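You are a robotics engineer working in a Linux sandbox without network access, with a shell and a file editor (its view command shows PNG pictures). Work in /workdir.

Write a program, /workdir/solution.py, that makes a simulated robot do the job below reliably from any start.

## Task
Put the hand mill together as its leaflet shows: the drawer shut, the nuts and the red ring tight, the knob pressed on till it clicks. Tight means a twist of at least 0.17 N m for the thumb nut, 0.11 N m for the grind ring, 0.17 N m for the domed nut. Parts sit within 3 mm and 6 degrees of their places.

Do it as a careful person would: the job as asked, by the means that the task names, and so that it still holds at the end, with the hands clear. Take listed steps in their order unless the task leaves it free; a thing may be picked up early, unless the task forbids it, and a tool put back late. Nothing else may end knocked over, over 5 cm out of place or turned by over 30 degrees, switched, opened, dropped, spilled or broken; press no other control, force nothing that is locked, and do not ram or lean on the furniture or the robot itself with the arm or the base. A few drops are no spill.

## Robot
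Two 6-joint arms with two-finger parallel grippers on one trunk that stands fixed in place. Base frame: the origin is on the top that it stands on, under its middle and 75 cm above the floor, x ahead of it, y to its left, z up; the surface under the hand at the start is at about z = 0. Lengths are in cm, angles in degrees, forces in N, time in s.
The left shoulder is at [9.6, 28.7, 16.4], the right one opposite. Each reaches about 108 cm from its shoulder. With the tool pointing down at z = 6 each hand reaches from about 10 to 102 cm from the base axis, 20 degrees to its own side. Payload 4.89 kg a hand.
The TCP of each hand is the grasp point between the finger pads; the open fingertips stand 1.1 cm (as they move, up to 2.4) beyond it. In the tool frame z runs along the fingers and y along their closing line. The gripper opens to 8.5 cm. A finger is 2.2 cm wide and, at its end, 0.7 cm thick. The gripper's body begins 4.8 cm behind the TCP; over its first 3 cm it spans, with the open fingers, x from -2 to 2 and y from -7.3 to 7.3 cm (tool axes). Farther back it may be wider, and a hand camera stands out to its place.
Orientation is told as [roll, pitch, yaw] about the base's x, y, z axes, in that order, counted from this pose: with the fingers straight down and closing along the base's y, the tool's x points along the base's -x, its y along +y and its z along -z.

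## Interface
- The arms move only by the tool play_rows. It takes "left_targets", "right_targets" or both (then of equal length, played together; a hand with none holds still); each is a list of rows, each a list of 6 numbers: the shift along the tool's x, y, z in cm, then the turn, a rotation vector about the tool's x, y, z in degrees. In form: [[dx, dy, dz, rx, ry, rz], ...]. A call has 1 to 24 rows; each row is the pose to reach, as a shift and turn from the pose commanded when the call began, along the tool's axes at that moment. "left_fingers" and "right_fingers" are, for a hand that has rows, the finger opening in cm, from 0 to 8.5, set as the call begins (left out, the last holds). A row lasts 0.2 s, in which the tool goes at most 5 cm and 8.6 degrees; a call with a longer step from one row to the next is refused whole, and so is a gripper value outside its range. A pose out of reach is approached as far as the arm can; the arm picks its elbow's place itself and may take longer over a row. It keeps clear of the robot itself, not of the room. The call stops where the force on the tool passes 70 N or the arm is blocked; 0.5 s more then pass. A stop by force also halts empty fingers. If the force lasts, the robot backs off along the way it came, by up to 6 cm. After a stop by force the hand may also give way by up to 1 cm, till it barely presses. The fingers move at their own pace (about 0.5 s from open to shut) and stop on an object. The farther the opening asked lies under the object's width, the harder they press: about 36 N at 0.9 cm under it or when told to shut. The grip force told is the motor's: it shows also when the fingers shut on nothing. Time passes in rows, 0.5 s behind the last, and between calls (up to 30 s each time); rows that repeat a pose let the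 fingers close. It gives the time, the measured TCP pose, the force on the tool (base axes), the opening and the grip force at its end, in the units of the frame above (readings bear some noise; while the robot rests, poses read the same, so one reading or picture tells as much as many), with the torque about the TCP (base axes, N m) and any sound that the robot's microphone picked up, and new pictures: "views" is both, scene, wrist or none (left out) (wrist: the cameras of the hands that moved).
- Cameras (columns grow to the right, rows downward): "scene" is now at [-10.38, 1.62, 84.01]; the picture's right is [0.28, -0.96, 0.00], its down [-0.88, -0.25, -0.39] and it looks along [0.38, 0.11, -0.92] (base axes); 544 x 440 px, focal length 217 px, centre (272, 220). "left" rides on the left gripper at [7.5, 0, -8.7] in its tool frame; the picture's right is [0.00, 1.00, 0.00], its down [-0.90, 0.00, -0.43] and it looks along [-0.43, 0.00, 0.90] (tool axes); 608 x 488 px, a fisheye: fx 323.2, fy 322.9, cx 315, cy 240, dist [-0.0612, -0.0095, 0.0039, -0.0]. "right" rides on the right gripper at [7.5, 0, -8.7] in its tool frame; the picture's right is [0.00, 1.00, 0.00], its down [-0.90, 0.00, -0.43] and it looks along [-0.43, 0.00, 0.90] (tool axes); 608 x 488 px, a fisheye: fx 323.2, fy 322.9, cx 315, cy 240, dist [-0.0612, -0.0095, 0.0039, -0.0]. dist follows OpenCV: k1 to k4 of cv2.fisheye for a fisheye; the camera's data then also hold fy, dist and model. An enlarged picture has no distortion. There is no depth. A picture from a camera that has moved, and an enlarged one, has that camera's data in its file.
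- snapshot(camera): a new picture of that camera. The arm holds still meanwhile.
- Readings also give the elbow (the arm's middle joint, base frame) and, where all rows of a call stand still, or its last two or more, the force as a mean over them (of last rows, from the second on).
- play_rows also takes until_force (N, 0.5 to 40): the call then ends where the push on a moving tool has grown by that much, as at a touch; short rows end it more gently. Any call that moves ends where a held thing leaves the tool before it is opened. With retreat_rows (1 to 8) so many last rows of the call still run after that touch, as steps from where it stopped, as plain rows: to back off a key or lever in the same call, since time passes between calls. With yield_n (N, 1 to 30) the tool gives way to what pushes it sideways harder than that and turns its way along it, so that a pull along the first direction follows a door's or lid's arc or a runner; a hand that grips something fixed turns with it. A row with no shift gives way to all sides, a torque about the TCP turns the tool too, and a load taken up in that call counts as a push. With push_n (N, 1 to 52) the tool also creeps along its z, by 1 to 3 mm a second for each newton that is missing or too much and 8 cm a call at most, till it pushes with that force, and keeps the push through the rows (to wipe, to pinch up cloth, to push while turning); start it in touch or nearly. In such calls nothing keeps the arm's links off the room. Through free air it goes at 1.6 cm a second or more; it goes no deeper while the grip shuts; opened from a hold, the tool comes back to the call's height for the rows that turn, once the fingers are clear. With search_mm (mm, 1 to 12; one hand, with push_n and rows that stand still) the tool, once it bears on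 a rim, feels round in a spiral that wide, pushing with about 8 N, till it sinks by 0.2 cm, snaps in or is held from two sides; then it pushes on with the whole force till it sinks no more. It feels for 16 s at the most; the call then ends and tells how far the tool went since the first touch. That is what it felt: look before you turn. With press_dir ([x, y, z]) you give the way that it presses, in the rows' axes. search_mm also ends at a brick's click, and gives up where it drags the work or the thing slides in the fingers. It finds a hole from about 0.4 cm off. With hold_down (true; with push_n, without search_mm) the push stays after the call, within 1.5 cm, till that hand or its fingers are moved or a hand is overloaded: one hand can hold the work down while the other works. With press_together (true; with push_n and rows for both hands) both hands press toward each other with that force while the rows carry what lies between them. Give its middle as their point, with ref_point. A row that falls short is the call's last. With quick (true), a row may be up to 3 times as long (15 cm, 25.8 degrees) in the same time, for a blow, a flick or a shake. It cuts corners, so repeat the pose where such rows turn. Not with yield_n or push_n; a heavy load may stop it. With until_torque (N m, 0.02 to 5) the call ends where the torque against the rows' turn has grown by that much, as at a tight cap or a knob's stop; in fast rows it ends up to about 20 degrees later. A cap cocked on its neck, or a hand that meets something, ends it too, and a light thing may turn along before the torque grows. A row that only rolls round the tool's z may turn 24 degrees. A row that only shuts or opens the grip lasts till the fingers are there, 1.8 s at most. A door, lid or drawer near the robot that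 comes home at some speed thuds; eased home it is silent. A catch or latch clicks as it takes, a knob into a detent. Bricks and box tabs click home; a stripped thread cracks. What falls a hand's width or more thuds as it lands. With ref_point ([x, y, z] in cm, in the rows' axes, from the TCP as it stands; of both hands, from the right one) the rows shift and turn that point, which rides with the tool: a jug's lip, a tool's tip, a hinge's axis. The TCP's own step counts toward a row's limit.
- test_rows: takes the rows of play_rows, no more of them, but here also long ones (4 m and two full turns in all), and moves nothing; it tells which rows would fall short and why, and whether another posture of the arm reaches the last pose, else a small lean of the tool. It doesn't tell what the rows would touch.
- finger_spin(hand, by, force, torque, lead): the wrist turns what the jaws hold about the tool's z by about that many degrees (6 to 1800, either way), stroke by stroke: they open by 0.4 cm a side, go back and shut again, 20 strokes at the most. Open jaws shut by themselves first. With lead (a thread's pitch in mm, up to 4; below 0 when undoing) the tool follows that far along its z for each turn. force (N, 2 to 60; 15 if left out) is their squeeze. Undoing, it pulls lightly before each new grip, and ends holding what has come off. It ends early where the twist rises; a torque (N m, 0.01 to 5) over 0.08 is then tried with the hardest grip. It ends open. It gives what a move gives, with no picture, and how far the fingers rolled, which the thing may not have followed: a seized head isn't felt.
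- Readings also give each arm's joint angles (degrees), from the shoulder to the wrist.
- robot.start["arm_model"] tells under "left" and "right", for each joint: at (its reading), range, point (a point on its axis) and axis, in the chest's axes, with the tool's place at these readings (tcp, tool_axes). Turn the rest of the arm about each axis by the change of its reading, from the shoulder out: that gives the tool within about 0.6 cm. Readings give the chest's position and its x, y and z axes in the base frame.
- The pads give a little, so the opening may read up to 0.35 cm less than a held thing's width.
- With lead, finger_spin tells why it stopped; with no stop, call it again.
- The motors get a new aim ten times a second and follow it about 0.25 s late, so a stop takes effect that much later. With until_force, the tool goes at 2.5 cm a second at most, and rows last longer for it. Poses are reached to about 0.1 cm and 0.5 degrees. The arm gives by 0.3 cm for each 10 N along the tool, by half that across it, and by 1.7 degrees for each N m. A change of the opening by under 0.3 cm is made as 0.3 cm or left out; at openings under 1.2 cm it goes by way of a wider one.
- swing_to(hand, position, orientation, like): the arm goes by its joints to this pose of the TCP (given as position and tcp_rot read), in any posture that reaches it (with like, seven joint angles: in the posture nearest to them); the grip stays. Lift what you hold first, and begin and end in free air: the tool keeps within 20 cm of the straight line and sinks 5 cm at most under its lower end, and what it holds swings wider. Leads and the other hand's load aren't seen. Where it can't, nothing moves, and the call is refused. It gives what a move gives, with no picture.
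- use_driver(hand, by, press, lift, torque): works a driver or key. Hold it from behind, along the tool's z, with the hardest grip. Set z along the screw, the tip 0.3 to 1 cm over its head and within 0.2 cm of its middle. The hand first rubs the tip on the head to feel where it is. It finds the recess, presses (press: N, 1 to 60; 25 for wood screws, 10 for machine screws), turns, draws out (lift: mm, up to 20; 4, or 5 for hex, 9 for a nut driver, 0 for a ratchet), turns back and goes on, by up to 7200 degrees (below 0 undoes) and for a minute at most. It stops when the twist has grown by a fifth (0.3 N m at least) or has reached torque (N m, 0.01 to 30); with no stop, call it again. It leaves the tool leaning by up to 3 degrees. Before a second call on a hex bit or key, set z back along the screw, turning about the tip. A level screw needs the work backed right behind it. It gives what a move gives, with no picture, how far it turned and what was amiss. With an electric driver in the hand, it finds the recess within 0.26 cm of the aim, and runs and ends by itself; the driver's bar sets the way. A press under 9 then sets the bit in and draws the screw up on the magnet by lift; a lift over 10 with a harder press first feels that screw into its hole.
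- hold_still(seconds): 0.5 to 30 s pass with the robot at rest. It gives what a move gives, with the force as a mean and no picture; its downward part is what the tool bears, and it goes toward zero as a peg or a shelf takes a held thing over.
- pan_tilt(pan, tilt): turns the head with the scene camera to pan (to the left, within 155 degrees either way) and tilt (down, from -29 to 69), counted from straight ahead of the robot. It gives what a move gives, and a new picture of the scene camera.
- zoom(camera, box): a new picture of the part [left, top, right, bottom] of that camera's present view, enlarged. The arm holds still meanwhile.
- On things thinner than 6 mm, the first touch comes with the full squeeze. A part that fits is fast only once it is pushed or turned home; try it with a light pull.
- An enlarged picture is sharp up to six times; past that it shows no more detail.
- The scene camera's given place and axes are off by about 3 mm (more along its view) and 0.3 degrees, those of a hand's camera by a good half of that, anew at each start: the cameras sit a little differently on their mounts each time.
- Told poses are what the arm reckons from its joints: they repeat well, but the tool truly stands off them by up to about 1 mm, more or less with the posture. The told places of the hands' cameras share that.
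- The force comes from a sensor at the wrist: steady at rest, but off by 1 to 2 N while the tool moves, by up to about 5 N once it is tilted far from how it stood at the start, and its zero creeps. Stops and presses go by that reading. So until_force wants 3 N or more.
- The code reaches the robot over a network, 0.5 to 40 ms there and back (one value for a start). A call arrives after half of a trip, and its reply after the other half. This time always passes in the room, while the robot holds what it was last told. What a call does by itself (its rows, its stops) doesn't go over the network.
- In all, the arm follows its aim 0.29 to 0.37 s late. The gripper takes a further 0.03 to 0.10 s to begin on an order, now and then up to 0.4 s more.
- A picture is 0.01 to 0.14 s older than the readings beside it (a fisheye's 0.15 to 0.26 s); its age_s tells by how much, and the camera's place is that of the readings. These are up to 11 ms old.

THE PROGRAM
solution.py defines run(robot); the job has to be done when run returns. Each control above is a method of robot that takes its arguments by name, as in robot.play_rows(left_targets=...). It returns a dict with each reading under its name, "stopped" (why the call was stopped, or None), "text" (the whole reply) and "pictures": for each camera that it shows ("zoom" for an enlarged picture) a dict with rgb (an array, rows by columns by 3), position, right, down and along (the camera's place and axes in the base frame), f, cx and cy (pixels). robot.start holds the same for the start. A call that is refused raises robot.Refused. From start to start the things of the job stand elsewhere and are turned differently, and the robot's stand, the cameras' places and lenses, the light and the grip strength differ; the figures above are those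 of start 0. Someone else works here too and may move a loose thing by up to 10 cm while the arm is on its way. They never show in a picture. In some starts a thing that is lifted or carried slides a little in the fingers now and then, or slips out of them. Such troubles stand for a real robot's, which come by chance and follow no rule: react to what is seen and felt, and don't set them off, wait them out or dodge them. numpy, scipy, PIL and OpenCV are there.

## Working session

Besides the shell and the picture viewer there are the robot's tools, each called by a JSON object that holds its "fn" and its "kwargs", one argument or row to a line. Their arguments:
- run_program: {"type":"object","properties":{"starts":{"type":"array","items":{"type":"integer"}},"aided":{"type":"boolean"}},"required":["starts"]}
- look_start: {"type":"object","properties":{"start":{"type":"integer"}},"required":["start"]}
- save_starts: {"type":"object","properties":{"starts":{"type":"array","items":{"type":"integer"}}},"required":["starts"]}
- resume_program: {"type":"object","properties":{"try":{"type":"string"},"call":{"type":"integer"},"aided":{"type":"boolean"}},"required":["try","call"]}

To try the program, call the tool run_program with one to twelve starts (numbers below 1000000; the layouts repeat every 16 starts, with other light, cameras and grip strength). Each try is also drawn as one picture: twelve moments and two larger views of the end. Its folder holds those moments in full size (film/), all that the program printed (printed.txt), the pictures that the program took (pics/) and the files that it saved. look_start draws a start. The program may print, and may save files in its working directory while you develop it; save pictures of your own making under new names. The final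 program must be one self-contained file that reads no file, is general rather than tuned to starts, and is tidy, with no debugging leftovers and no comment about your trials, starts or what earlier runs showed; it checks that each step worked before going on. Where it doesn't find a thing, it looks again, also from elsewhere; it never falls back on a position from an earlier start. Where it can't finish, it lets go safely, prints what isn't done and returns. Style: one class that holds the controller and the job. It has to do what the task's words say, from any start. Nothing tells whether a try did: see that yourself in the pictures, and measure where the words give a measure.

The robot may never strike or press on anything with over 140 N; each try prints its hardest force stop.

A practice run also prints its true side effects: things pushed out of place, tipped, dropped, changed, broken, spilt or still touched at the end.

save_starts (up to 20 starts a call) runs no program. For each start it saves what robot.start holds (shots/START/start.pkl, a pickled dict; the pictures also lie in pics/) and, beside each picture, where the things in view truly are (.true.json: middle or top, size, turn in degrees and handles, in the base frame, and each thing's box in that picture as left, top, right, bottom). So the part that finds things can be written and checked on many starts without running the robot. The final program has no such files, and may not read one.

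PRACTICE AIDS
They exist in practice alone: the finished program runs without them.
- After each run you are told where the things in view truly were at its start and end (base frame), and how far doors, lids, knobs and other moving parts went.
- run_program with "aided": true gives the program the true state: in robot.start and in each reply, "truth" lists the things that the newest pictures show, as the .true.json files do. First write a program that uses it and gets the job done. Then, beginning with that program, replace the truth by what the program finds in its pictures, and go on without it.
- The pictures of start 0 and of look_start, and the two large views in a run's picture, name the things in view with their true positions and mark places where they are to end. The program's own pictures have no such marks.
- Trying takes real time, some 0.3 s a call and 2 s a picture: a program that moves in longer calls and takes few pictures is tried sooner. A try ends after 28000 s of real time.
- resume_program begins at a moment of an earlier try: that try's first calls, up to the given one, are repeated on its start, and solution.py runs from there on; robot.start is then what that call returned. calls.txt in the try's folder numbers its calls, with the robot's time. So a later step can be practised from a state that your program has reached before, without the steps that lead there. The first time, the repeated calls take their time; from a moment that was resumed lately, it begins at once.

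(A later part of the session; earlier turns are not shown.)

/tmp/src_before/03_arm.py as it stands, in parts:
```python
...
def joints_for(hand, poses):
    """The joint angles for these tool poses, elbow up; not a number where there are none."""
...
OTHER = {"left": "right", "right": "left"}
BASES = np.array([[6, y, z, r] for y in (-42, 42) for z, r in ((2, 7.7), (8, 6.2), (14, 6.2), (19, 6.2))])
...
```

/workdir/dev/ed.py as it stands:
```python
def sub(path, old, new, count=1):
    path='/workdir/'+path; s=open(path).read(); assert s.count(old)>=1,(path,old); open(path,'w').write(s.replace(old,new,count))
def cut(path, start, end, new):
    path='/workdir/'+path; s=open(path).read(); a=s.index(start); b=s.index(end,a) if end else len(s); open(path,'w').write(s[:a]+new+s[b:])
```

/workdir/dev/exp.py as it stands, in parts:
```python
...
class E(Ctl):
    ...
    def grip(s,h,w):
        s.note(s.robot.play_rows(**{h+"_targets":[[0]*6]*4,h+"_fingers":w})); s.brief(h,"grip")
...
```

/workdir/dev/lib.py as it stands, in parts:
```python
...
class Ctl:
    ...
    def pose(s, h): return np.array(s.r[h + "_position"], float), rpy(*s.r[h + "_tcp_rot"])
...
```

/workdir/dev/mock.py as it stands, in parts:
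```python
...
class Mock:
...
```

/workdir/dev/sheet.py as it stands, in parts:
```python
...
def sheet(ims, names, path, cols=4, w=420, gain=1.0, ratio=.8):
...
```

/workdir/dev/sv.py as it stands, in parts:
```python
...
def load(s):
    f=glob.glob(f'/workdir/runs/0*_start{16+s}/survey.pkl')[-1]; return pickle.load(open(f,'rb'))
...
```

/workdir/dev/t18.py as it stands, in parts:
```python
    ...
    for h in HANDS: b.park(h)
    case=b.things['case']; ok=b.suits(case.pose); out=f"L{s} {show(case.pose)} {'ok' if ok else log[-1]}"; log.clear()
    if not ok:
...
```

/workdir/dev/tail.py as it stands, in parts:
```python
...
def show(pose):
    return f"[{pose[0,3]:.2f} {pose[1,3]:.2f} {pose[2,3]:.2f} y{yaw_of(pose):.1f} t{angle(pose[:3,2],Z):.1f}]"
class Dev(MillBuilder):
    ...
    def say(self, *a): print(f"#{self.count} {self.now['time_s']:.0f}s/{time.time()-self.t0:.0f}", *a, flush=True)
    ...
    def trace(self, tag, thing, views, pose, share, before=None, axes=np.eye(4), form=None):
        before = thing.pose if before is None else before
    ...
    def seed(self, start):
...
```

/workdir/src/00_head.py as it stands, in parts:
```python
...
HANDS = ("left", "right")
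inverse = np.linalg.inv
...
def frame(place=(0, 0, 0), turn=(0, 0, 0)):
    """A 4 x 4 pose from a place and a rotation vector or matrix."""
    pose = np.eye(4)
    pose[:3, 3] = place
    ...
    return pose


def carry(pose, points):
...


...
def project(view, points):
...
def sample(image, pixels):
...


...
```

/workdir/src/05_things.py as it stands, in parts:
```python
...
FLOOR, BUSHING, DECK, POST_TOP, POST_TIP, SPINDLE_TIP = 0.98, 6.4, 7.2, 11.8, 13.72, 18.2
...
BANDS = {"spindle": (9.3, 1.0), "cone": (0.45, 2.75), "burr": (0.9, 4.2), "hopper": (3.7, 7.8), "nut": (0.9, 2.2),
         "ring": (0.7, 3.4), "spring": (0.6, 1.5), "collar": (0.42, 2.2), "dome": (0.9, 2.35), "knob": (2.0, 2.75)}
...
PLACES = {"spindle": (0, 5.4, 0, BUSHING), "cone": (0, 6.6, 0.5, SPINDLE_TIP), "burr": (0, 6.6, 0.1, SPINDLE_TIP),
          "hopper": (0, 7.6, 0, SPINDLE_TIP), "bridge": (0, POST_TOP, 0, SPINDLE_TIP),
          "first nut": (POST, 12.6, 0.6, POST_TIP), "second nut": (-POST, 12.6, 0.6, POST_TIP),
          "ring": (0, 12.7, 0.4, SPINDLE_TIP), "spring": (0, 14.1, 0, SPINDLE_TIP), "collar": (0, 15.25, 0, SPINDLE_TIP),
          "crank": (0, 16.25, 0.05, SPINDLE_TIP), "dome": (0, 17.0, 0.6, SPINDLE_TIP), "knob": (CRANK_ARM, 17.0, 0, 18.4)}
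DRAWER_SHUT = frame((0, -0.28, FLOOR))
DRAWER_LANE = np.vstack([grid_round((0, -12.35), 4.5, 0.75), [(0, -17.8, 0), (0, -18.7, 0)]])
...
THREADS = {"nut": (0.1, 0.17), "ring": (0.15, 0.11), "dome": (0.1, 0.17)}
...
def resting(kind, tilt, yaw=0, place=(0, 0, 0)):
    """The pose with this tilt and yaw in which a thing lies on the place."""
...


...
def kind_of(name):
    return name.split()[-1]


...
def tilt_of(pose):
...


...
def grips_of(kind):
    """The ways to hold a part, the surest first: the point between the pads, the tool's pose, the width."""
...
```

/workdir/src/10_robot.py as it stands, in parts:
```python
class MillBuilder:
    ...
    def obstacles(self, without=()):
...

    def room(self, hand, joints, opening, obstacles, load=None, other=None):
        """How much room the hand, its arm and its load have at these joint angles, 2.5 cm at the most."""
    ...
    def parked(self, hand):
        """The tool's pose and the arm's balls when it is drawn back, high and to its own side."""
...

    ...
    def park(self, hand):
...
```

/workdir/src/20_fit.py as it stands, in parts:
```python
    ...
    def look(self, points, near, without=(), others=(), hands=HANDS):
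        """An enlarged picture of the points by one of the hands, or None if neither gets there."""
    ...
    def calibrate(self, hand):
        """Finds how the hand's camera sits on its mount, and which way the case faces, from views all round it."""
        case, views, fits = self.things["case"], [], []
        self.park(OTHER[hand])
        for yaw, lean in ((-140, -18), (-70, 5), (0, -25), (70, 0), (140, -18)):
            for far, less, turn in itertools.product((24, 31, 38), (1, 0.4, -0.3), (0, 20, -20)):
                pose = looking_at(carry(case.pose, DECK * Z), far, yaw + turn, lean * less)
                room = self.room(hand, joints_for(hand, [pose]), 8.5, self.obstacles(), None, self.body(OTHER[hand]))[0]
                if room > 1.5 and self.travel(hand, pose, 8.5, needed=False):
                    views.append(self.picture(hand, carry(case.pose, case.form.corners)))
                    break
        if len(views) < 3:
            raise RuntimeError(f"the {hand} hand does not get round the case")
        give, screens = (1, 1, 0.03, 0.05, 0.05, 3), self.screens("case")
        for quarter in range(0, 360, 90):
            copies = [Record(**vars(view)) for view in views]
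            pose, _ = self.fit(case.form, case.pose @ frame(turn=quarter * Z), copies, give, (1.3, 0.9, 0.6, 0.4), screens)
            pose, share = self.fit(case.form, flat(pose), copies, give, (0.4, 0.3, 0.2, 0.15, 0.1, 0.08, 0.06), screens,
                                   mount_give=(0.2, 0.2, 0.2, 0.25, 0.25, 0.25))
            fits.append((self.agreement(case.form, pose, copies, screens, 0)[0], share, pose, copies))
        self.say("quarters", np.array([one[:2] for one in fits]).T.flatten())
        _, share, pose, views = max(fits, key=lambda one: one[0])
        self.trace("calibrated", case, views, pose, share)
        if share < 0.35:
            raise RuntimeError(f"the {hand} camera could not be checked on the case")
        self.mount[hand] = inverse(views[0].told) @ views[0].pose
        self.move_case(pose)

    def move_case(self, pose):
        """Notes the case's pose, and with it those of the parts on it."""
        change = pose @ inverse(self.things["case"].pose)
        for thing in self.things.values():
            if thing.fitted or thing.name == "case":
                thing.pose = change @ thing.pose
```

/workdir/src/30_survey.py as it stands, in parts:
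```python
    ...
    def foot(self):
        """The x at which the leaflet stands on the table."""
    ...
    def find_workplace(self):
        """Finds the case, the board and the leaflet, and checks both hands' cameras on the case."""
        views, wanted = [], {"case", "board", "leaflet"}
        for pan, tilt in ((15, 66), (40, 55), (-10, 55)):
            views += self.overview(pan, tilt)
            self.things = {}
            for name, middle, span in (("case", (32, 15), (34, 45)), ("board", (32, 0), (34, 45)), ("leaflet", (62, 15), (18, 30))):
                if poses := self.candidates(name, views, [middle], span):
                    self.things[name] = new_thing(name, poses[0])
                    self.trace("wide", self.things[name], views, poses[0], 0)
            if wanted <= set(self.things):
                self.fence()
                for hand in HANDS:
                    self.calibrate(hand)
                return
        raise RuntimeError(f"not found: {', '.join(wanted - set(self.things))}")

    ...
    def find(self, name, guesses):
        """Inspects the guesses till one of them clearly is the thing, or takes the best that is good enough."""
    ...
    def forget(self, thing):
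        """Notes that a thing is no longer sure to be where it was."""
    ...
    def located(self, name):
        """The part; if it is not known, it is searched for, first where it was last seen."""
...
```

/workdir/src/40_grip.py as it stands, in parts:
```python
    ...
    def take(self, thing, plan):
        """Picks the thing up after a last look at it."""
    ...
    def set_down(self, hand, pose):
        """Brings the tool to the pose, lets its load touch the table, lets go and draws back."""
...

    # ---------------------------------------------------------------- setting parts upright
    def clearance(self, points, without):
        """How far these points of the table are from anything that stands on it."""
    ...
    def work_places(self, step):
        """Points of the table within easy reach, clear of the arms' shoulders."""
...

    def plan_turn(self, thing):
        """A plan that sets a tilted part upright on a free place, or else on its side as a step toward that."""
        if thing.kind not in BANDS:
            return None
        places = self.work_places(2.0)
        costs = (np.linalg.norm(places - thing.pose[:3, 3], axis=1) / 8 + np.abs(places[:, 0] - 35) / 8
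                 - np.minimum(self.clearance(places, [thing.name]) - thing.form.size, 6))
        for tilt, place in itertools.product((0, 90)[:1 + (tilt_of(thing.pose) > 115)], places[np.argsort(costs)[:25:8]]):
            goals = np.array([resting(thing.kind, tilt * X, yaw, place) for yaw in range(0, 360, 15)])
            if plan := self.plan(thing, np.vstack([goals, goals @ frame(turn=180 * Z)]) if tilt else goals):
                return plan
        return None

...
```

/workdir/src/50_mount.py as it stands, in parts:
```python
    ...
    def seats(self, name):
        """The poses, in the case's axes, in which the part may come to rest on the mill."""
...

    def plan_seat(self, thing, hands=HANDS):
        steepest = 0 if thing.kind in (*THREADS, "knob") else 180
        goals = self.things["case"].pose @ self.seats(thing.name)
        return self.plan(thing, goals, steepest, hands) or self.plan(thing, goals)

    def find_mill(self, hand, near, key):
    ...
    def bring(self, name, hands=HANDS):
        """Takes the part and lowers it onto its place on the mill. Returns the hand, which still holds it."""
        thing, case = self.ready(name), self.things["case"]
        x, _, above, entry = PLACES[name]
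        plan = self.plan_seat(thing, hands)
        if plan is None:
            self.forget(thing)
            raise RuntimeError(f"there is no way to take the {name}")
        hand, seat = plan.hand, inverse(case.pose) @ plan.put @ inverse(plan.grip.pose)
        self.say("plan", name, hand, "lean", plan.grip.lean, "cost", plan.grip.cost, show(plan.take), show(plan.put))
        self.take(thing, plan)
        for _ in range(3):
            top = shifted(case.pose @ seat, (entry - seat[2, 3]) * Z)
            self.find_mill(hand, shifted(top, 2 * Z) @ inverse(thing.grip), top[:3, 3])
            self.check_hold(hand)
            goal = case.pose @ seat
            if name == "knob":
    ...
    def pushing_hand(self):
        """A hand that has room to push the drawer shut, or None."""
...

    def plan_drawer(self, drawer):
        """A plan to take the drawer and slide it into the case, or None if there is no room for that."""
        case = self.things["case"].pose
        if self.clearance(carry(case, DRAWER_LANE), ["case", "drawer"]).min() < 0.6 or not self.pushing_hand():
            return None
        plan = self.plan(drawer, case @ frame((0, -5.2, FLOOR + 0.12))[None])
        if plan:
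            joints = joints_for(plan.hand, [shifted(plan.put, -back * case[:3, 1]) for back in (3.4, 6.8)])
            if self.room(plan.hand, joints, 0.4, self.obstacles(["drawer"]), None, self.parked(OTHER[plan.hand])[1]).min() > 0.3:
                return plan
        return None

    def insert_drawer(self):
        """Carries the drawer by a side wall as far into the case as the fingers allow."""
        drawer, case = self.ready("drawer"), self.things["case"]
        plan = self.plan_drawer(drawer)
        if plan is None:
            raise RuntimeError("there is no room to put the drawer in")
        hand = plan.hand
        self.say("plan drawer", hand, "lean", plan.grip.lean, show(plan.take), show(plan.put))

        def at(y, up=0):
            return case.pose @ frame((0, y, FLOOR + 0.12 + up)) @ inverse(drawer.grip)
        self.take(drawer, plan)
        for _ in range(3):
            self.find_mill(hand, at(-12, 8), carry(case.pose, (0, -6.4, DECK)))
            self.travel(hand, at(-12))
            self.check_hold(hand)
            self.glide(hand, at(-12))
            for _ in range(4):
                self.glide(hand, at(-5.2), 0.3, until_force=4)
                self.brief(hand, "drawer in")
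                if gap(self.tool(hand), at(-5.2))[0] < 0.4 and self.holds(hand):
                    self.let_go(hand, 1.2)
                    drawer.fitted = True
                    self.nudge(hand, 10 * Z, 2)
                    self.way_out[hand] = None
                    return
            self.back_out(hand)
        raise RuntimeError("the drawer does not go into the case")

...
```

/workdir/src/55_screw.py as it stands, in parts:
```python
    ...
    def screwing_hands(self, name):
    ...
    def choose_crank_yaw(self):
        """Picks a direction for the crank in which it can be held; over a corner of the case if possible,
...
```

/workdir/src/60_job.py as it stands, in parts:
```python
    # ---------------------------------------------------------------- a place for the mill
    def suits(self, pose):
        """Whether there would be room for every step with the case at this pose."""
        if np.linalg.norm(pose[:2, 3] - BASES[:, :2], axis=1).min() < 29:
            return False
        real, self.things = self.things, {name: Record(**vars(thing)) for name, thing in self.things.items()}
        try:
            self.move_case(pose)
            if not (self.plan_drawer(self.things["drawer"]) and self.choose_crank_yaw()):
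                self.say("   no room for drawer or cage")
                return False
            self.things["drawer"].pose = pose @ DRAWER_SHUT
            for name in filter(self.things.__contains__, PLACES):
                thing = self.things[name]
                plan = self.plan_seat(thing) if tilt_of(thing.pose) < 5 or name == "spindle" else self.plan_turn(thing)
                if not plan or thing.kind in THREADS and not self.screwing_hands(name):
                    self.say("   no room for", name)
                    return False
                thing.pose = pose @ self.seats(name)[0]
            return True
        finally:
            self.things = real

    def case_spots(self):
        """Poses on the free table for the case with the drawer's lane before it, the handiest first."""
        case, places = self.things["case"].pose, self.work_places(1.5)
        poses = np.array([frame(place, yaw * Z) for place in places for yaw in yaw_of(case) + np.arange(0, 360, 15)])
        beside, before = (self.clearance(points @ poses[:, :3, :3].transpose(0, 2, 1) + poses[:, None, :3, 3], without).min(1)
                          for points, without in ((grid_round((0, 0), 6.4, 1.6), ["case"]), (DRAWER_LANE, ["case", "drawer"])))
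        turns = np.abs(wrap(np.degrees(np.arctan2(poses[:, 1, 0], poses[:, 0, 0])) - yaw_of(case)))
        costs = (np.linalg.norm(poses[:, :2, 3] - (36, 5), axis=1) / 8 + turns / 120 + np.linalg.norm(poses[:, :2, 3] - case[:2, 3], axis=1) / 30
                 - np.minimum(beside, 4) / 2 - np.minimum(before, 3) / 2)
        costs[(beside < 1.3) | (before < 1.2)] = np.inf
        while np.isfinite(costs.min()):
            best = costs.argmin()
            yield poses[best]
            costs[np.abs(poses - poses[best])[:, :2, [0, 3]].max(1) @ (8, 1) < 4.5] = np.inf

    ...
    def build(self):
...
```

```bash
cd /workdir && sed -i "s/{'ok' if ok else log\[-1\]}/{'ok' if ok else log[-1:]}/" dev/t18.py && cat > dev/t19.py <<'E'
exec("".join(open(f).read() for f in sorted(__import__('glob').glob('/workdir/src/[0-8]*.py')))+open('/workdir/dev/tail.py').read())
from mock import Mock
for s in (5,11):
    m=Mock(globals(),s); b=Dev(m); b.seed(s)
    for h in HANDS: b.park(h)
    d=b.things['drawer']; print(s,show(d.pose),show(b.things['case'].pose))
    for n,t in b.things.items(): print('   ',n,show(t.pose))
    obs=b.obstacles()
    for hand in HANDS:
        for g in grips_of('drawer'):
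            if abs(g.lean)<=45 and g.cost<0.5:
                P=d.pose@g.pose; j=joints_for(hand,[P])
                if np.isfinite(j).all(): print(hand,g.point,g.lean,round(g.cost,2),show(P),j[0].round(),b.room(hand,j,1.1,obs,None,b.parked(OTHER[hand])[1]))
E
python dev/t19.py 2>&1 | cut -c1-200 | head -120
```

```text
5 [7.12 20.33 0.00 y-166.0 t0.0] [35.20 12.70 0.00 y23.0 t0.0]
    case [35.20 12.70 0.00 y23.0 t0.0]
    drawer [7.12 20.33 0.00 y-166.0 t0.0]
    spindle [40.30 -19.50 0.40 y-90.0 t0.0]
    cone [32.10 28.50 0.00 y-162.0 t0.0]
    burr [48.80 17.10 0.00 y29.0 t0.0]
    hopper [42.60 43.10 0.00 y85.0 t0.0]
    bridge [41.70 32.00 0.00 y162.0 t0.0]
    spring [14.60 6.50 0.00 y-156.0 t0.0]
    collar [46.70 -2.80 0.00 y-52.0 t0.0]
    crank [40.14 -29.62 0.00 y175.0 t0.0]
    first nut [21.30 11.40 0.00 y6.0 t0.0]
    second nut [37.30 -9.10 1.40 y-175.0 t0.0]
    ring [48.50 2.50 0.00 y177.0 t0.0]
    dome [33.40 -24.60 0.00 y-23.0 t0.0]
    knob [47.90 -10.30 0.00 y123.0 t0.0]
    leaflet [62.24 13.00 13.21 y0.0 t60.0]
    board [34.80 -11.50 0.00 y-90.0 t0.0]
left [-4.32 -2.8   2.8 ] 15 0.0 [10.71 23.79 3.96 y104.0 t165.0] [ 43. -26. 156. 117.  98. -32.] [0.15]
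left [-4.32 -2.8   2.8 ] 15 0.28 [10.58 24.30 4.10 y104.0 t165.0] [ 43. -28. 156. 116.  98. -33.] [-0.23]
left [-4.32 -2.8   2.8 ] 15 0.28 [10.84 23.27 3.82 y104.0 t165.0] [ 44. -24. 155. 118.  98. -31.] [0.36]
left [-4.32 -2.8   2.8 ] 15 0.4 [10.73 23.69 4.35 y104.0 t165.0] [ 43. -27. 155. 116.  98. -32.] [0.27]
left [-4.32 -2.8   2.8 ] 30 0.0 [10.78 23.51 3.84 y104.0 t150.0] [ 50. -10. 147. 110. 103. -23.] [0.]
left [-4.32 -2.8   2.8 ] 30 0.28 [10.66 23.97 4.12 y104.0 t150.0] [ 50. -11. 148. 109. 103. -23.] [-0.27]
left [-4.32 -2.8   2.8 ] 30 0.28 [10.89 23.04 3.57 y104.0 t150.0] [ 51.  -8. 147. 111. 102. -22.] [0.36]
left [-4.32 -2.8   2.8 ] 30 0.4 [10.83 23.31 4.19 y104.0 t150.0] [ 50. -10. 147. 109. 102. -22.] [0.2]
left [-4.32 -2.8   2.8 ] 45 0.0 [10.84 23.26 3.65 y104.0 t135.0] [ 54.   4. 139. 100. 105. -16.] [-0.07]
left [-4.32 -2.8   2.8 ] 45 0.28 [10.74 23.64 4.04 y104.0 t135.0] [ 54.   3. 139.  99. 105. -16.] [-0.19]
left [-4.32 -2.8   2.8 ] 45 0.28 [10.93 22.89 3.26 y104.0 t135.0] [ 54.   5. 139. 101. 105. -16.] [0.31]
left [-4.32 -2.8   2.8 ] 45 0.4 [10.91 22.99 3.93 y104.0 t135.0] [ 54.   4. 138.  99. 105. -16.] [0.2]
left [-4.32 -2.8   2.8 ] -45 0.0 [10.84 23.26 3.65 y-76.0 t135.0] [ 54.   4. 139. 100. 105. 164.] [-0.07]
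left [-4.32 -2.8   2.8 ] -45 0.28 [10.93 22.89 3.26 y-76.0 t135.0] [ 54.   5. 139. 101. 105. 164.] [0.31]
left [-4.32 -2.8   2.8 ] -45 0.28 [10.74 23.64 4.04 y-76.0 t135.0] [ 54.   3. 139.  99. 105. 164.] [-0.19]
left [-4.32 -2.8   2.8 ] -45 0.4 [10.91 22.99 3.93 y-76.0 t135.0] [ 54.   4. 138.  99. 105. 164.] [0.2]
left [-4.32 -2.8   2.8 ] -30 0.0 [10.78 23.51 3.84 y-76.0 t150.0] [ 50. -10. 147. 110. 103. 157.] [0.]
left [-4.32 -2.8   2.8 ] -30 0.28 [10.89 23.04 3.57 y-76.0 t150.0] [ 51.  -8. 147. 111. 102. 158.] [0.36]
left [-4.32 -2.8   2.8 ] -30 0.28 [10.66 23.97 4.12 y-76.0 t150.0] [ 50. -11. 148. 109. 103. 157.] [-0.27]
left [-4.32 -2.8   2.8 ] -30 0.4 [10.83 23.31 4.19 y-76.0 t150.0] [ 50. -10. 147. 109. 102. 158.] [0.2]
left [-4.32 -2.8   2.8 ] -15 0.0 [10.71 23.79 3.96 y-76.0 t165.0] [ 43. -26. 156. 117.  98. 148.] [0.15]
left [-4.32 -2.8   2.8 ] -15 0.28 [10.84 23.27 3.82 y-76.0 t165.0] [ 44. -24. 155. 118.  98. 149.] [0.36]
left [-4.32 -2.8   2.8 ] -15 0.28 [10.58 24.30 4.10 y-76.0 t165.0] [ 43. -28. 156. 116.  98. 147.] [-0.23]
left [-4.32 -2.8   2.8 ] -15 0.4 [10.73 23.69 4.35 y-76.0 t165.0] [ 43. -27. 155. 116.  98. 148.] [0.27]
left [ 4.32 -2.8   2.8 ] 15 0.0 [2.32 21.70 3.96 y104.0 t165.0] [ 64. -23. 154. 116.  93. -11.] [0.15]
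left [ 4.32 -2.8   2.8 ] 15 0.28 [2.20 22.21 4.10 y104.0 t165.0] [ 64. -24. 154. 115.  93. -12.] [-0.23]
left [ 4.32 -2.8   2.8 ] 15 0.28 [2.45 21.18 3.82 y104.0 t165.0] [ 65. -21. 153. 117.  93. -11.] [0.36]
left [ 4.32 -2.8   2.8 ] 15 0.4 [2.35 21.60 4.35 y104.0 t165.0] [ 64. -23. 153. 115.  93. -11.] [0.27]
left [ 4.32 -2.8   2.8 ] 30 0.0 [2.39 21.42 3.84 y104.0 t150.0] [ 67.  -8. 145. 107.  95.  -8.] [0.]
left [ 4.32 -2.8   2.8 ] 30 0.28 [2.28 21.88 4.12 y104.0 t150.0] [ 67.  -9. 146. 107.  95.  -8.] [-0.27]
left [ 4.32 -2.8   2.8 ] 30 0.28 [2.51 20.95 3.57 y104.0 t150.0] [ 67.  -7. 145. 108.  95.  -8.] [0.36]
left [ 4.32 -2.8   2.8 ] 30 0.4 [2.44 21.22 4.19 y104.0 t150.0] [ 67.  -8. 145. 107.  95.  -8.] [0.2]
left [ 4.32 -2.8   2.8 ] 45 0.0 [2.45 21.17 3.65 y104.0 t135.0] [ 68.   5. 137.  97.  96.  -6.] [-0.07]
left [ 4.32 -2.8   2.8 ] 45 0.28 [2.36 21.55 4.04 y104.0 t135.0] [ 68.   4. 137.  97.  96.  -6.] [-0.19]
left [ 4.32 -2.8   2.8 ] 45 0.28 [2.55 20.80 3.26 y104.0 t135.0] [ 68.   6. 137.  98.  96.  -6.] [0.31]
left [ 4.32 -2.8   2.8 ] 45 0.4 [2.52 20.90 3.93 y104.0 t135.0] [ 68.   5. 136.  97.  96.  -6.] [0.2]
left [ 4.32 -2.8   2.8 ] -15 0.0 [2.32 21.70 3.96 y-76.0 t165.0] [ 64. -23. 154. 116.  93. 169.] [0.15]
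left [ 4.32 -2.8   2.8 ] -15 0.28 [2.45 21.18 3.82 y-76.0 t165.0] [ 65. -21. 153. 117.  93. 169.] [0.36]
left [ 4.32 -2.8   2.8 ] -15 0.28 [2.20 22.21 4.10 y-76.0 t165.0] [ 64. -24. 154. 115.  93. 168.] [-0.23]
left [ 4.32 -2.8   2.8 ] -15 0.4 [2.35 21.60 4.35 y-76.0 t165.0] [ 64. -23. 153. 115.  93. 169.] [0.27]
right [-4.32 -2.8   2.8 ] -45 0.0 [10.43 24.91 3.65 y104.0 t135.0] [ 81.  61.  44.  62. 106. 163.] [-11.15]
right [-4.32 -2.8   2.8 ] -45 0.28 [10.33 25.29 3.26 y104.0 t135.0] [ 81.  62.  42.  61. 106. 163.] [-11.61]
right [-4.32 -2.8   2.8 ] -45 0.28 [10.52 24.54 4.04 y104.0 t135.0] [ 80.  60.  45.  62. 106. 163.] [-10.9]
right [-4.32 -2.8   2.8 ] -45 0.4 [10.36 25.19 3.93 y104.0 t135.0] [ 81.  61.  42.  61. 106. 163.] [-10.94]
right [-4.32 -2.8   2.8 ] -30 0.0 [10.49 24.67 3.84 y104.0 t150.0] [ 79.  49.  63.  85. 102. 158.] [-10.75]
right [-4.32 -2.8   2.8 ] -30 0.28 [10.37 25.13 3.57 y104.0 t150.0] [ 79.  50.  62.  84. 102. 158.] [-11.13]
right [-4.32 -2.8   2.8 ] -30 0.28 [10.60 24.21 4.12 y104.0 t150.0] [ 79.  48.  64.  85. 102. 158.] [-10.53]
right [-4.32 -2.8   2.8 ] -30 0.4 [10.44 24.87 4.19 y104.0 t150.0] [ 79.  49.  62.  84. 102. 158.] [-11.08]
right [-4.32 -2.8   2.8 ] -15 0.0 [10.56 24.39 3.96 y104.0 t165.0] [ 77.  40.  79. 106.  97. 154.] [-11.33]
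right [-4.32 -2.8   2.8 ] -15 0.28 [10.43 24.91 3.82 y104.0 t165.0] [ 77.  41.  78. 106.  97. 154.] [-11.32]
right [-4.32 -2.8   2.8 ] -15 0.28 [10.69 23.87 4.10 y104.0 t165.0] [ 77.  39.  80. 106.  97. 154.] [-11.08]
right [-4.32 -2.8   2.8 ] -15 0.4 [10.53 24.49 4.35 y104.0 t165.0] [ 77.  40.  79. 105.  97. 154.] [-11.68]
right [-4.32 -2.8   2.8 ] 0 0.0 [10.63 24.09 4.00 y104.0 t180.0] [ 74.  34.  93. 127.  90. 150.] [-9.3]
right [-4.32 -2.8   2.8 ] 0 0.4 [10.63 24.09 4.40 y104.0 t180.0] [ 74.  33.  93. 126.  90. 150.] [-9.63]
right [-4.32 -2.8   2.8 ] 15 0.0 [10.71 23.79 3.96 y104.0 t165.0] [ 71.  30. 105. 148.  82. 148.] [-10.2]
right [-4.32 -2.8   2.8 ] 15 0.28 [10.58 24.30 4.10 y104.0 t165.0] [ 71.  31. 105. 148.  82. 148.] [-10.03]
right [-4.32 -2.8   2.8 ] 15 0.28 [10.84 23.27 3.82 y104.0 t165.0] [ 71.  30. 106. 149.  82. 148.] [-9.99]
right [-4.32 -2.8   2.8 ] 15 0.4 [10.73 23.69 4.35 y104.0 t165.0] [ 71.  30. 106. 148.  82. 148.] [-10.14]
right [-4.32 -2.8   2.8 ] 30 0.0 [10.78 23.51 3.84 y104.0 t150.0] [ 68.  30. 115. 171.  73. 147.] [-7.13]
right [-4.32 -2.8   2.8 ] 30 0.28 [10.66 23.97 4.12 y104.0 t150.0] [ 68.  31. 115. 170.  73. 148.] [-7.53]
right [-4.32 -2.8   2.8 ] 30 0.28 [10.89 23.04 3.57 y104.0 t150.0] [ 67.  30. 116. 171.  73. 147.] [-6.71]
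right [-4.32 -2.8   2.8 ] 30 0.4 [10.83 23.31 4.19 y104.0 t150.0] [ 67.  30. 116. 170.  73. 147.] [-6.87]
right [-4.32 -2.8   2.8 ] 45 0.0 [10.84 23.26 3.65 y104.0 t135.0] [ 64.  36. 122. 195.  63. 149.] [-3.48]
right [-4.32 -2.8   2.8 ] 45 0.28 [10.74 23.64 4.04 y104.0 t135.0] [ 64.  35. 121. 194.  63. 149.] [-3.83]
right [-4.32 -2.8   2.8 ] 45 0.28 [10.93 22.89 3.26 y104.0 t135.0] [ 64.  36. 123. 196.  63. 149.] [-3.11]
right [-4.32 -2.8   2.8 ] 45 0.4 [10.91 22.99 3.93 y104.0 t135.0] [ 64.  35. 122. 195.  63. 149.] [-3.18]
right [-4.32 -2.8   2.8 ] -45 0.0 [10.84 23.26 3.65 y-76.0 t135.0] [ 64.  36. 122. 195.  63. -31.] [-0.71]
right [-4.32 -2.8   2.8 ] -45 0.28 [10.93 22.89 3.26 y-76.0 t135.0] [ 64.  36. 123. 196.  63. -31.] [-0.2]
right [-4.32 -2.8   2.8 ] -45 0.28 [10.74 23.64 4.04 y-76.0 t135.0] [ 64.  35. 121. 194.  63. -31.] [-1.22]
right [-4.32 -2.8   2.8 ] -45 0.4 [10.91 22.99 3.93 y-76.0 t135.0] [ 64.  35. 122. 195.  63. -31.] [-0.56]
right [-4.32 -2.8   2.8 ] -30 0.0 [10.78 23.51 3.84 y-76.0 t150.0] [ 68.  30. 115. 171.  73. -33.] [-3.48]
right [-4.32 -2.8   2.8 ] -30 0.28 [10.89 23.04 3.57 y-76.0 t150.0] [ 67.  30. 116. 171.  73. -33.] [-2.93]
right [-4.32 -2.8   2.8 ] -30 0.28 [10.66 23.97 4.12 y-76.0 t150.0] [ 68.  31. 115. 170.  73. -32.] [-4.03]
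right [-4.32 -2.8   2.8 ] -30 0.4 [10.83 23.31 4.19 y-76.0 t150.0] [ 67.  30. 116. 170.  73. -33.] [-3.44]
right [-4.32 -2.8   2.8 ] -15 0.0 [10.71 23.79 3.96 y-76.0 t165.0] [ 71.  30. 105. 148.  82. -32.] [-6.54]
right [-4.32 -2.8   2.8 ] -15 0.28 [10.84 23.27 3.82 y-76.0 t165.0] [ 71.  30. 106. 149.  82. -32.] [-6.]
right [-4.32 -2.8   2.8 ] -15 0.28 [10.58 24.30 4.10 y-76.0 t165.0] [ 71.  31. 105. 148.  82. -32.] [-7.08]
right [-4.32 -2.8   2.8 ] -15 0.4 [10.73 23.69 4.35 y-76.0 t165.0] [ 71.  30. 106. 148.  82. -32.] [-6.5]
right [-4.32 -2.8   2.8 ] 0 0.0 [10.63 24.09 4.00 y-76.0 t180.0] [ 74.  34.  93. 127.  90. -30.] [-9.1]
right [-4.32 -2.8   2.8 ] 0 0.4 [10.63 24.09 4.40 y-76.0 t180.0] [ 74.  33.  93. 126.  90. -30.] [-9.37]
right [-4.32 -2.8   2.8 ] 15 0.0 [10.56 24.39 3.96 y-76.0 t165.0] [ 77.  40.  79. 106.  97. -26.] [-11.33]
right [-4.32 -2.8   2.8 ] 15 0.28 [10.69 23.87 4.10 y-76.0 t165.0] [ 77.  39.  80. 106.  97. -26.] [-11.08]
right [-4.32 -2.8   2.8 ] 15 0.28 [10.43 24.91 3.82 y-76.0 t165.0] [ 77.  41.  78. 106.  97. -26.] [-11.32]
right [-4.32 -2.8   2.8 ] 15 0.4 [10.53 24.49 4.35 y-76.0 t165.0] [ 77.  40.  79. 105.  97. -26.] [-11.68]
right [-4.32 -2.8   2.8 ] 30 0.0 [10.49 24.67 3.84 y-76.0 t150.0] [ 79.  49.  63.  85. 102. -22.] [-10.75]
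right [-4.32 -2.8   2.8 ] 30 0.28 [10.60 24.21 4.12 y-76.0 t150.0] [ 79.  48.  64.  85. 102. -22.] [-10.53]
right [-4.32 -2.8   2.8 ] 30 0.28 [10.37 25.13 3.57 y-76.0 t150.0] [ 79.  50.  62.  84. 102. -22.] [-11.13]
right [-4.32 -2.8   2.8 ] 30 0.4 [10.44 24.87 4.19 y-76.0 t150.0] [ 79.  49.  62.  84. 102. -22.] [-11.08]
right [-4.32 -2.8   2.8 ] 45 0.0 [10.43 24.91 3.65 y-76.0 t135.0] [ 81.  61.  44.  62. 106. -17.] [-11.15]
right [-4.32 -2.8   2.8 ] 45 0.28 [10.52 24.54 4.04 y-76.0 t135.0] [ 80.  60.  45.  62. 106. -17.] [-10.9]
right [-4.32 -2.8   2.8 ] 45 0.28 [10.33 25.29 3.26 y-76.0 t135.0] [ 81.  62.  42.  61. 106. -17.] [-11.61]
right [-4.32 -2.8   2.8 ] 45 0.4 [10.36 25.19 3.93 y-76.0 t135.0] [ 81.  61.  42.  61. 106. -17.] [-10.94]
right [ 4.32 -2.8   2.8 ] -45 0.0 [2.04 22.82 3.65 y104.0 t135.0] [ 86.  58.  49.  63. 102. 167.] [-9.64]
right [ 4.32 -2.8   2.8 ] -45 0.28 [1.95 23.20 3.26 y104.0 t135.0] [ 86.  59.  48.  63. 102. 167.] [-9.64]
right [ 4.32 -2.8   2.8 ] -45 0.28 [2.14 22.45 4.04 y104.0 t135.0] [ 86.  57.  50.  64. 103. 167.] [-9.89]
right [ 4.32 -2.8   2.8 ] -45 0.4 [1.97 23.10 3.93 y104.0 t135.0] [ 86.  58.  48.  62. 102. 167.] [-9.84]
right [ 4.32 -2.8   2.8 ] -30 0.0 [2.10 22.58 3.84 y104.0 t150.0] [ 85.  47.  67.  85.  99. 163.] [-8.74]
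right [ 4.32 -2.8   2.8 ] -30 0.28 [1.99 23.04 3.57 y104.0 t150.0] [ 85.  47.  66.  85.  99. 164.] [-9.13]
right [ 4.32 -2.8   2.8 ] -30 0.28 [2.22 22.12 4.12 y104.0 t150.0] [ 85.  46.  69.  86.  99. 163.] [-8.4]
right [ 4.32 -2.8   2.8 ] -30 0.4 [2.05 22.78 4.19 y104.0 t150.0] [ 85.  47.  67.  85.  99. 163.] [-9.02]
right [ 4.32 -2.8   2.8 ] -15 0.0 [2.17 22.30 3.96 y104.0 t165.0] [ 83.  38.  83. 107.  95. 160.] [-4.78]
right [ 4.32 -2.8   2.8 ] -15 0.28 [2.04 22.82 3.82 y104.0 t165.0] [ 84.  38.  82. 107.  95. 160.] [-4.56]
```

```bash
cd /workdir && cat dev/dbg.py; ls runs/031_start0/dbg | head -30; python dev/dbg.py 031_start0 calibrated
```

```text
"""python dev/dbg.py run pattern... : contact sheet of the debug pictures"""
import sys,glob,cv2,os; sys.path.insert(0,'/workdir/dev')
from sheet import sheet
run=glob.glob('/workdir/runs/'+sys.argv[1]+'*')[0]
fs=sorted({f for p in sys.argv[2:] or [''] for f in glob.glob(f'{run}/dbg/*{p}*.jpg')})
n=len(fs); cols=min(n,3 if n<7 else 4 if n<13 else 6)
sheet([cv2.imread(f)[:,:,::-1] for f in fs],[os.path.basename(f)[:-4] for f in fs],'/workdir/pics/a.png',cols=cols,w=min(480,1500//cols),ratio=1); print(n)
001_5_wide_case.jpg
002_5_wide_case.jpg
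003_5_wide_case.jpg
004_wide_case.pkl
005_5_wide_board.jpg
006_5_wide_board.jpg
007_5_wide_board.jpg
008_wide_board.pkl
009_5_wide_leaflet.jpg
010_5_wide_leaflet.jpg
011_5_wide_leaflet.jpg
012_wide_leaflet.pkl
013_15_calibrated_case.jpg
014_15_calibrated_case.jpg
015_15_calibrated_case.jpg
016_15_calibrated_case.jpg
017_15_calibrated_case.jpg
018_calibrated_case.pkl
019_29_calibrated_case.jpg
020_29_calibrated_case.jpg
021_29_calibrated_case.jpg
022_29_calibrated_case.jpg
023_29_calibrated_case.jpg
024_calibrated_case.pkl
025_tiles.pkl
026_54_judge_spindle.jpg
027_54_judge_spindle.jpg
028_judge_spindle.pkl
029_60_judge_drawer.jpg
030_60_judge_drawer.jpg
10
```

View /workdir/pics/a.png

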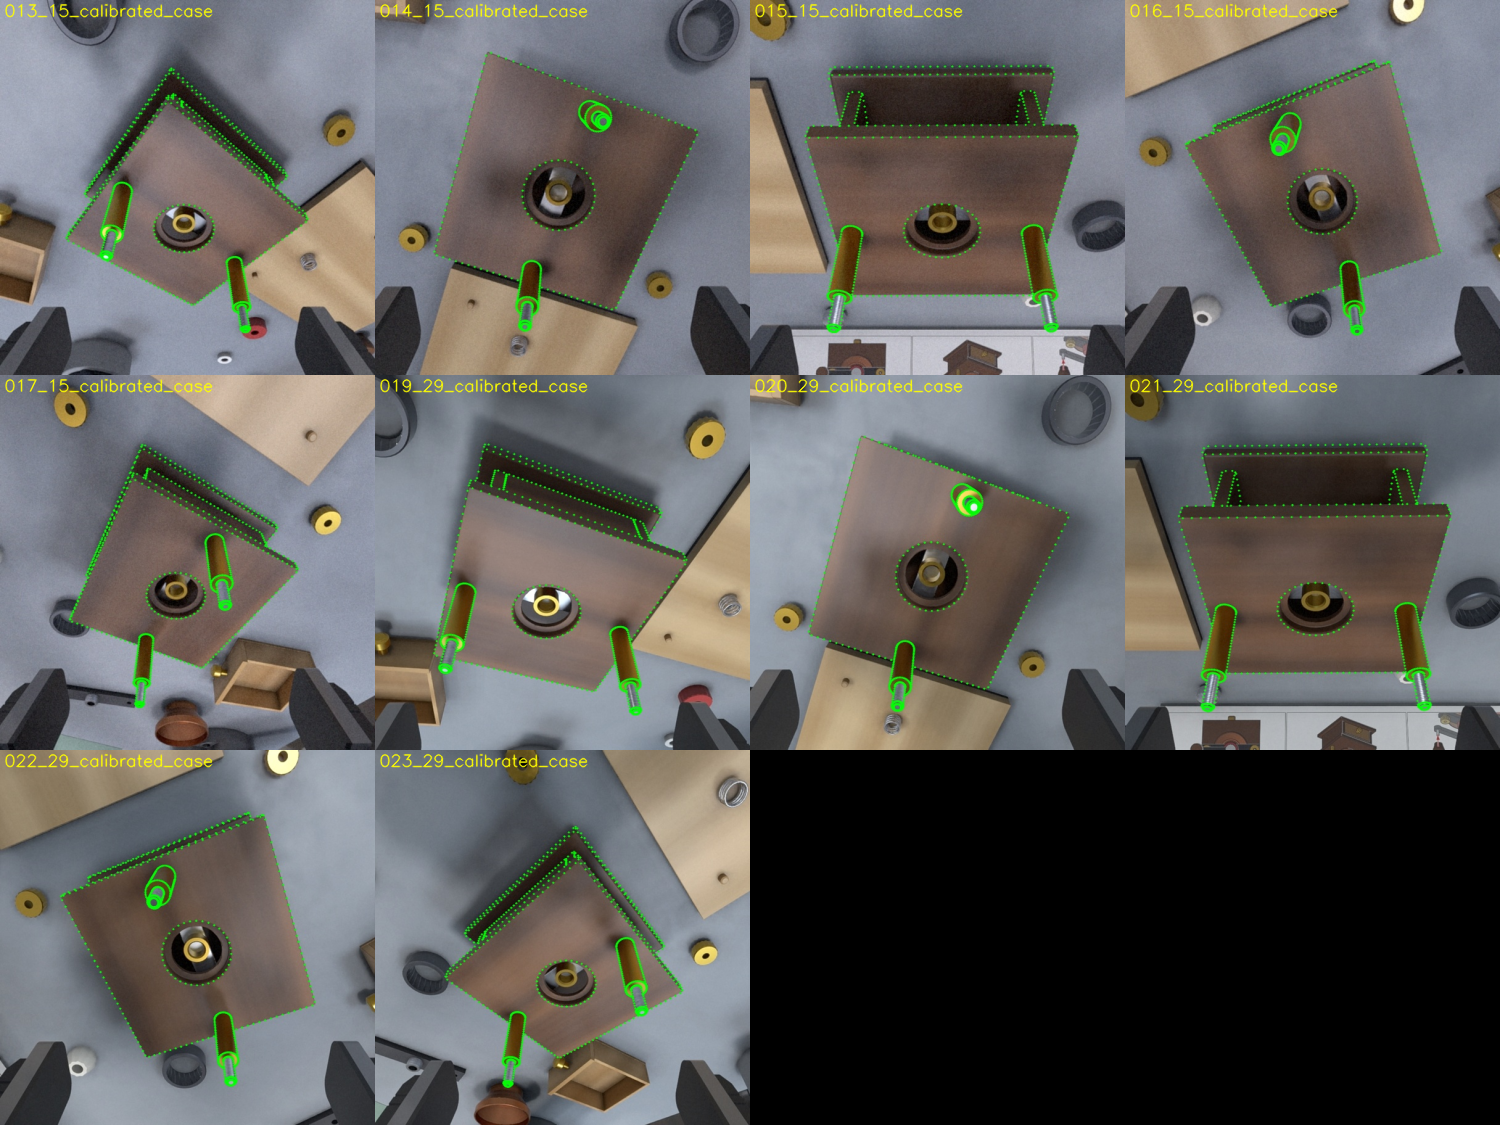

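```bash
cd /workdir && cat > dev/t20.py <<'E'
exec("".join(open(f).read() for f in sorted(__import__('glob').glob('/workdir/src/[0-8]*.py')))+open('/workdir/dev/tail.py').read())
import glob
from sheet import sheet
ims=[];ts=[]
for f in sorted(glob.glob('/workdir/runs/031_*/dbg/*calibrated_case.pkl')):
    d=pickle.load(open(f,'rb')); P=d['pose']
    for v in d['views']:
        for side in (-1,1):
            eye=carry(inverse(P),v.pose[:3,3])
            el=np.degrees(np.arctan2(eye[2]-3,side*eye[1]-5.4))
            if el<68:
                xs,zs=np.meshgrid(np.linspace(-7,7,420),np.linspace(7,-3,300))
                pts=carry(P,np.stack([xs,0*xs+5.4*side,zs],-1))
                im=sample(v.rgb,project(v,pts))
                ims.append(np.clip(im*3.0,0,255).astype(np.uint8)); ts.append(f"{f[18:25]} {'front' if side<0 else 'back'} el{el:.0f}")
sheet(ims,ts,'/workdir/pics/a.png',cols=4,w=370,ratio=300/420)
E
python dev/t20.py
```

```text
(no output)
```

View /workdir/pics/a.png

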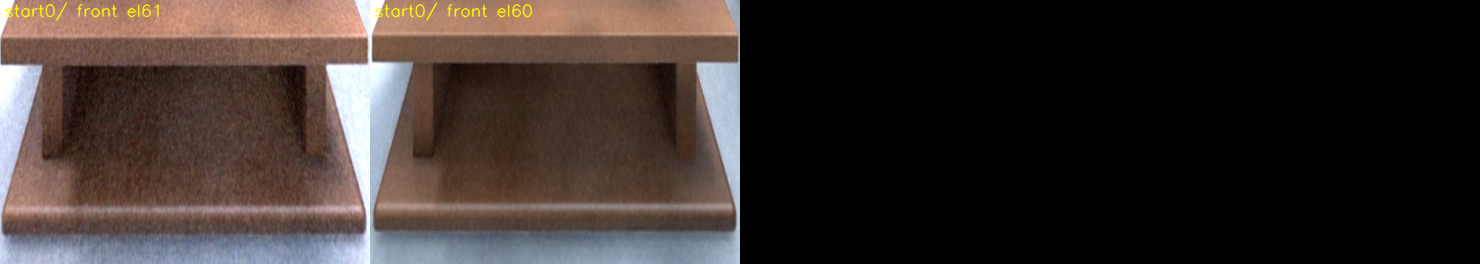

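```bash
cd /workdir && python - <<'E'
import sys; sys.path.insert(0,'dev')
from ed import sub,cut
sub('src/20_fit.py','"""Finds how the hand\'s camera sits on its mount, and which way the case faces, from views all round it."""','"""Finds how the hand\'s camera sits on its mount, and the case\'s pose, from views all round the case."""')
sub('src/20_fit.py','for quarter in range(0, 360, 90):','for quarter in (0, 90):')
sub('src/20_fit.py','''    def move_case(self, pose):''','''    def openness(self, pose):
        """Above 0 if the case, taken at this pose, shows its opening where it should: two jambs, and no wall's foot."""
        lines = [(np.linspace((x, -5.41, 2.2), (x, -5.41, 4.2), 20), X) for x in (-4.63, 4.63)]
        lines.append((np.linspace((-4, -5.41, FLOOR), (4, -5.41, FLOOR), 20), Z))
        view = self.look(carry(pose, np.vstack([points for points, _ in lines])), 24)
        if view is None:
            return 0.0
        steps = [abs(np.log(np.divide(*(sample(view.rgb, project(view, carry(pose, points + side * across))[None]).mean() + 2
                                        for side in (-0.22, 0.22))))) for points, across in lines]
        self.trace("openness " + str(np.array(steps)), self.things["case"], [view], pose, 0)
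        return (steps[0] + steps[1]) / 2 - steps[2]

    def move_case(self, pose):''')
sub('src/30_survey.py','''                    self.calibrate(hand)
''','''                    self.calibrate(hand)
                self.move_case(max((self.things["case"].pose @ frame(turn=yaw * Z) for yaw in (0, 180)), key=self.openness))
''')
cut('src/40_grip.py','    def plan_turn(self, thing):',None,'''    def plan_aside(self, thing):
        """A plan that sets a part upright on a free, handy place, or else on its side as a step toward that."""
        places = self.work_places(2.0)
        costs = (np.linalg.norm(places - thing.pose[:3, 3], axis=1) / 8 + np.abs(places[:, 0] - 35) / 8
                 - 2 * np.minimum(self.clearance(places, [thing.name]) - thing.form.size, 4))
        tilts = (0, 90) if thing.kind in BANDS and tilt_of(thing.pose) > 115 else [0]
        for tilt, place in itertools.product(tilts, places[np.argsort(costs)[:25:8]]):
            goals = np.array([resting(thing.kind, tilt * X, yaw, place) for yaw in range(0, 360, 15)])
            if plan := self.plan(thing, np.vstack([goals, goals @ frame(turn=180 * Z)]) if tilt else goals):
                return plan
        return None

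    def ready(self, name, planner):
        """The part, and the planner's plan for it. A part that lies tilted or awkwardly is first set aside."""
        for _ in range(4):
            thing = self.located(name)
            if plan := planner(thing):
                return thing, plan
            plan = None if name == "spindle" else self.plan_aside(thing)
            if plan is None:
                self.forget(thing)
                raise RuntimeError(f"there is no way to take the {name}")
            self.say("set aside", name, plan.hand, plan.grip.lean, show(plan.take), show(plan.put))
            self.take(thing, plan)
            self.set_down(plan.hand, plan.put)
            self.forget(thing)
            self.find(name, [thing.pose])
        raise RuntimeError(f"there is no way to bring the {name} to the mill")
''')
sub('src/40_grip.py','setting parts upright','setting parts aside')
sub('src/50_mount.py','''    def plan_seat(self, thing, hands=HANDS):
''','''    def plan_seat(self, thing, hands=HANDS):
        """A plan to take the part to its place on the mill, or None. Only the spindle is taken however it lies."""
        if tilt_of(thing.pose) > 5 and thing.name != "spindle":
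            return None
''')
cut('src/50_mount.py','        thing, case = self.ready(name), self.things["case"]','        hand, seat = plan.hand','''        thing, plan = self.ready(name, functools.partial(self.plan_seat, hands=hands))
        case, (_, _, above, entry) = self.things["case"], PLACES[name]
''')
cut('src/50_mount.py','        drawer, case = self.ready("drawer"), self.things["case"]','        self.say("plan drawer"','''        drawer, plan = self.ready("drawer", self.plan_drawer)
        hand, case = plan.hand, self.things["case"]
''')
cut('src/60_job.py','    def suits(self, pose):','    def case_spots(self):','''    def rehearse(self, name, planner):
        """Whether the planner has a plan for the part, as it lies or after it has been set aside."""
        thing = self.things[name]
        if planner(thing):
            return True
        plan = self.plan_aside(thing)
        if plan:
            thing.pose = plan.put @ inverse(plan.grip.pose)
        return bool(plan and (tilt_of(thing.pose) > 5 or planner(thing)))

    def suits(self, pose):
        """Whether there would be room for every step with the case at this pose."""
        if np.linalg.norm(pose[:2, 3] - BASES[:, :2], axis=1).min() < 29:
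            return False
        real, self.things = self.things, {name: Record(**vars(thing)) for name, thing in self.things.items()}
        try:
            self.move_case(pose)
            if not (self.lane_is_free() and self.choose_crank_yaw() and self.rehearse("drawer", self.plan_drawer)):
                self.say("   no room for drawer or cage")
                return False
            self.things["drawer"].pose = pose @ DRAWER_SHUT
            for name in filter(self.things.__contains__, PLACES):
                if not self.rehearse(name, self.plan_seat) or kind_of(name) in THREADS and not self.screwing_hands(name):
                    self.say("   no room for", name)
                    return False
                self.things[name].pose = pose @ self.seats(name)[0]
            return True
        finally:
            self.things = real

''')
sub('src/60_job.py','        self.ready("drawer")\n','        self.located("drawer")\n')
cut('src/50_mount.py','    def plan_drawer(self, drawer):','        plan = self.plan(drawer','''    def lane_is_free(self):
        """Whether there is room before the case to slide the drawer in and to push it shut."""
        lane = carry(self.things["case"].pose, DRAWER_LANE)
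        return self.clearance(lane, ["case", "drawer"]).min() > 0.6 and self.pushing_hand() is not None

    def plan_drawer(self, drawer):
        """A plan to take the drawer and slide it into the case, or None."""
        case = self.things["case"].pose
''')
sub('src/50_mount.py','''        drawer, plan = self.ready("drawer", self.plan_drawer)
''','''        if not self.lane_is_free():
            raise RuntimeError("there is no room to put the drawer in")
        drawer, plan = self.ready("drawer", self.plan_drawer)
''')
E
cat > dev/e8.py <<'E'
def run(robot):
    b = Dev(robot)
    try: b.build()
    except Exception: traceback.print_exc(file=sys.stdout)
    b.say("END"); print("\n" * 60)
E
dev/build.sh dev/e8.py; (dev/two.sh dev/t18.py 5 7 9 11 12 13 14 15 > /tmp/t18.txt 2>&1 &)
```

```text
(no output)
```

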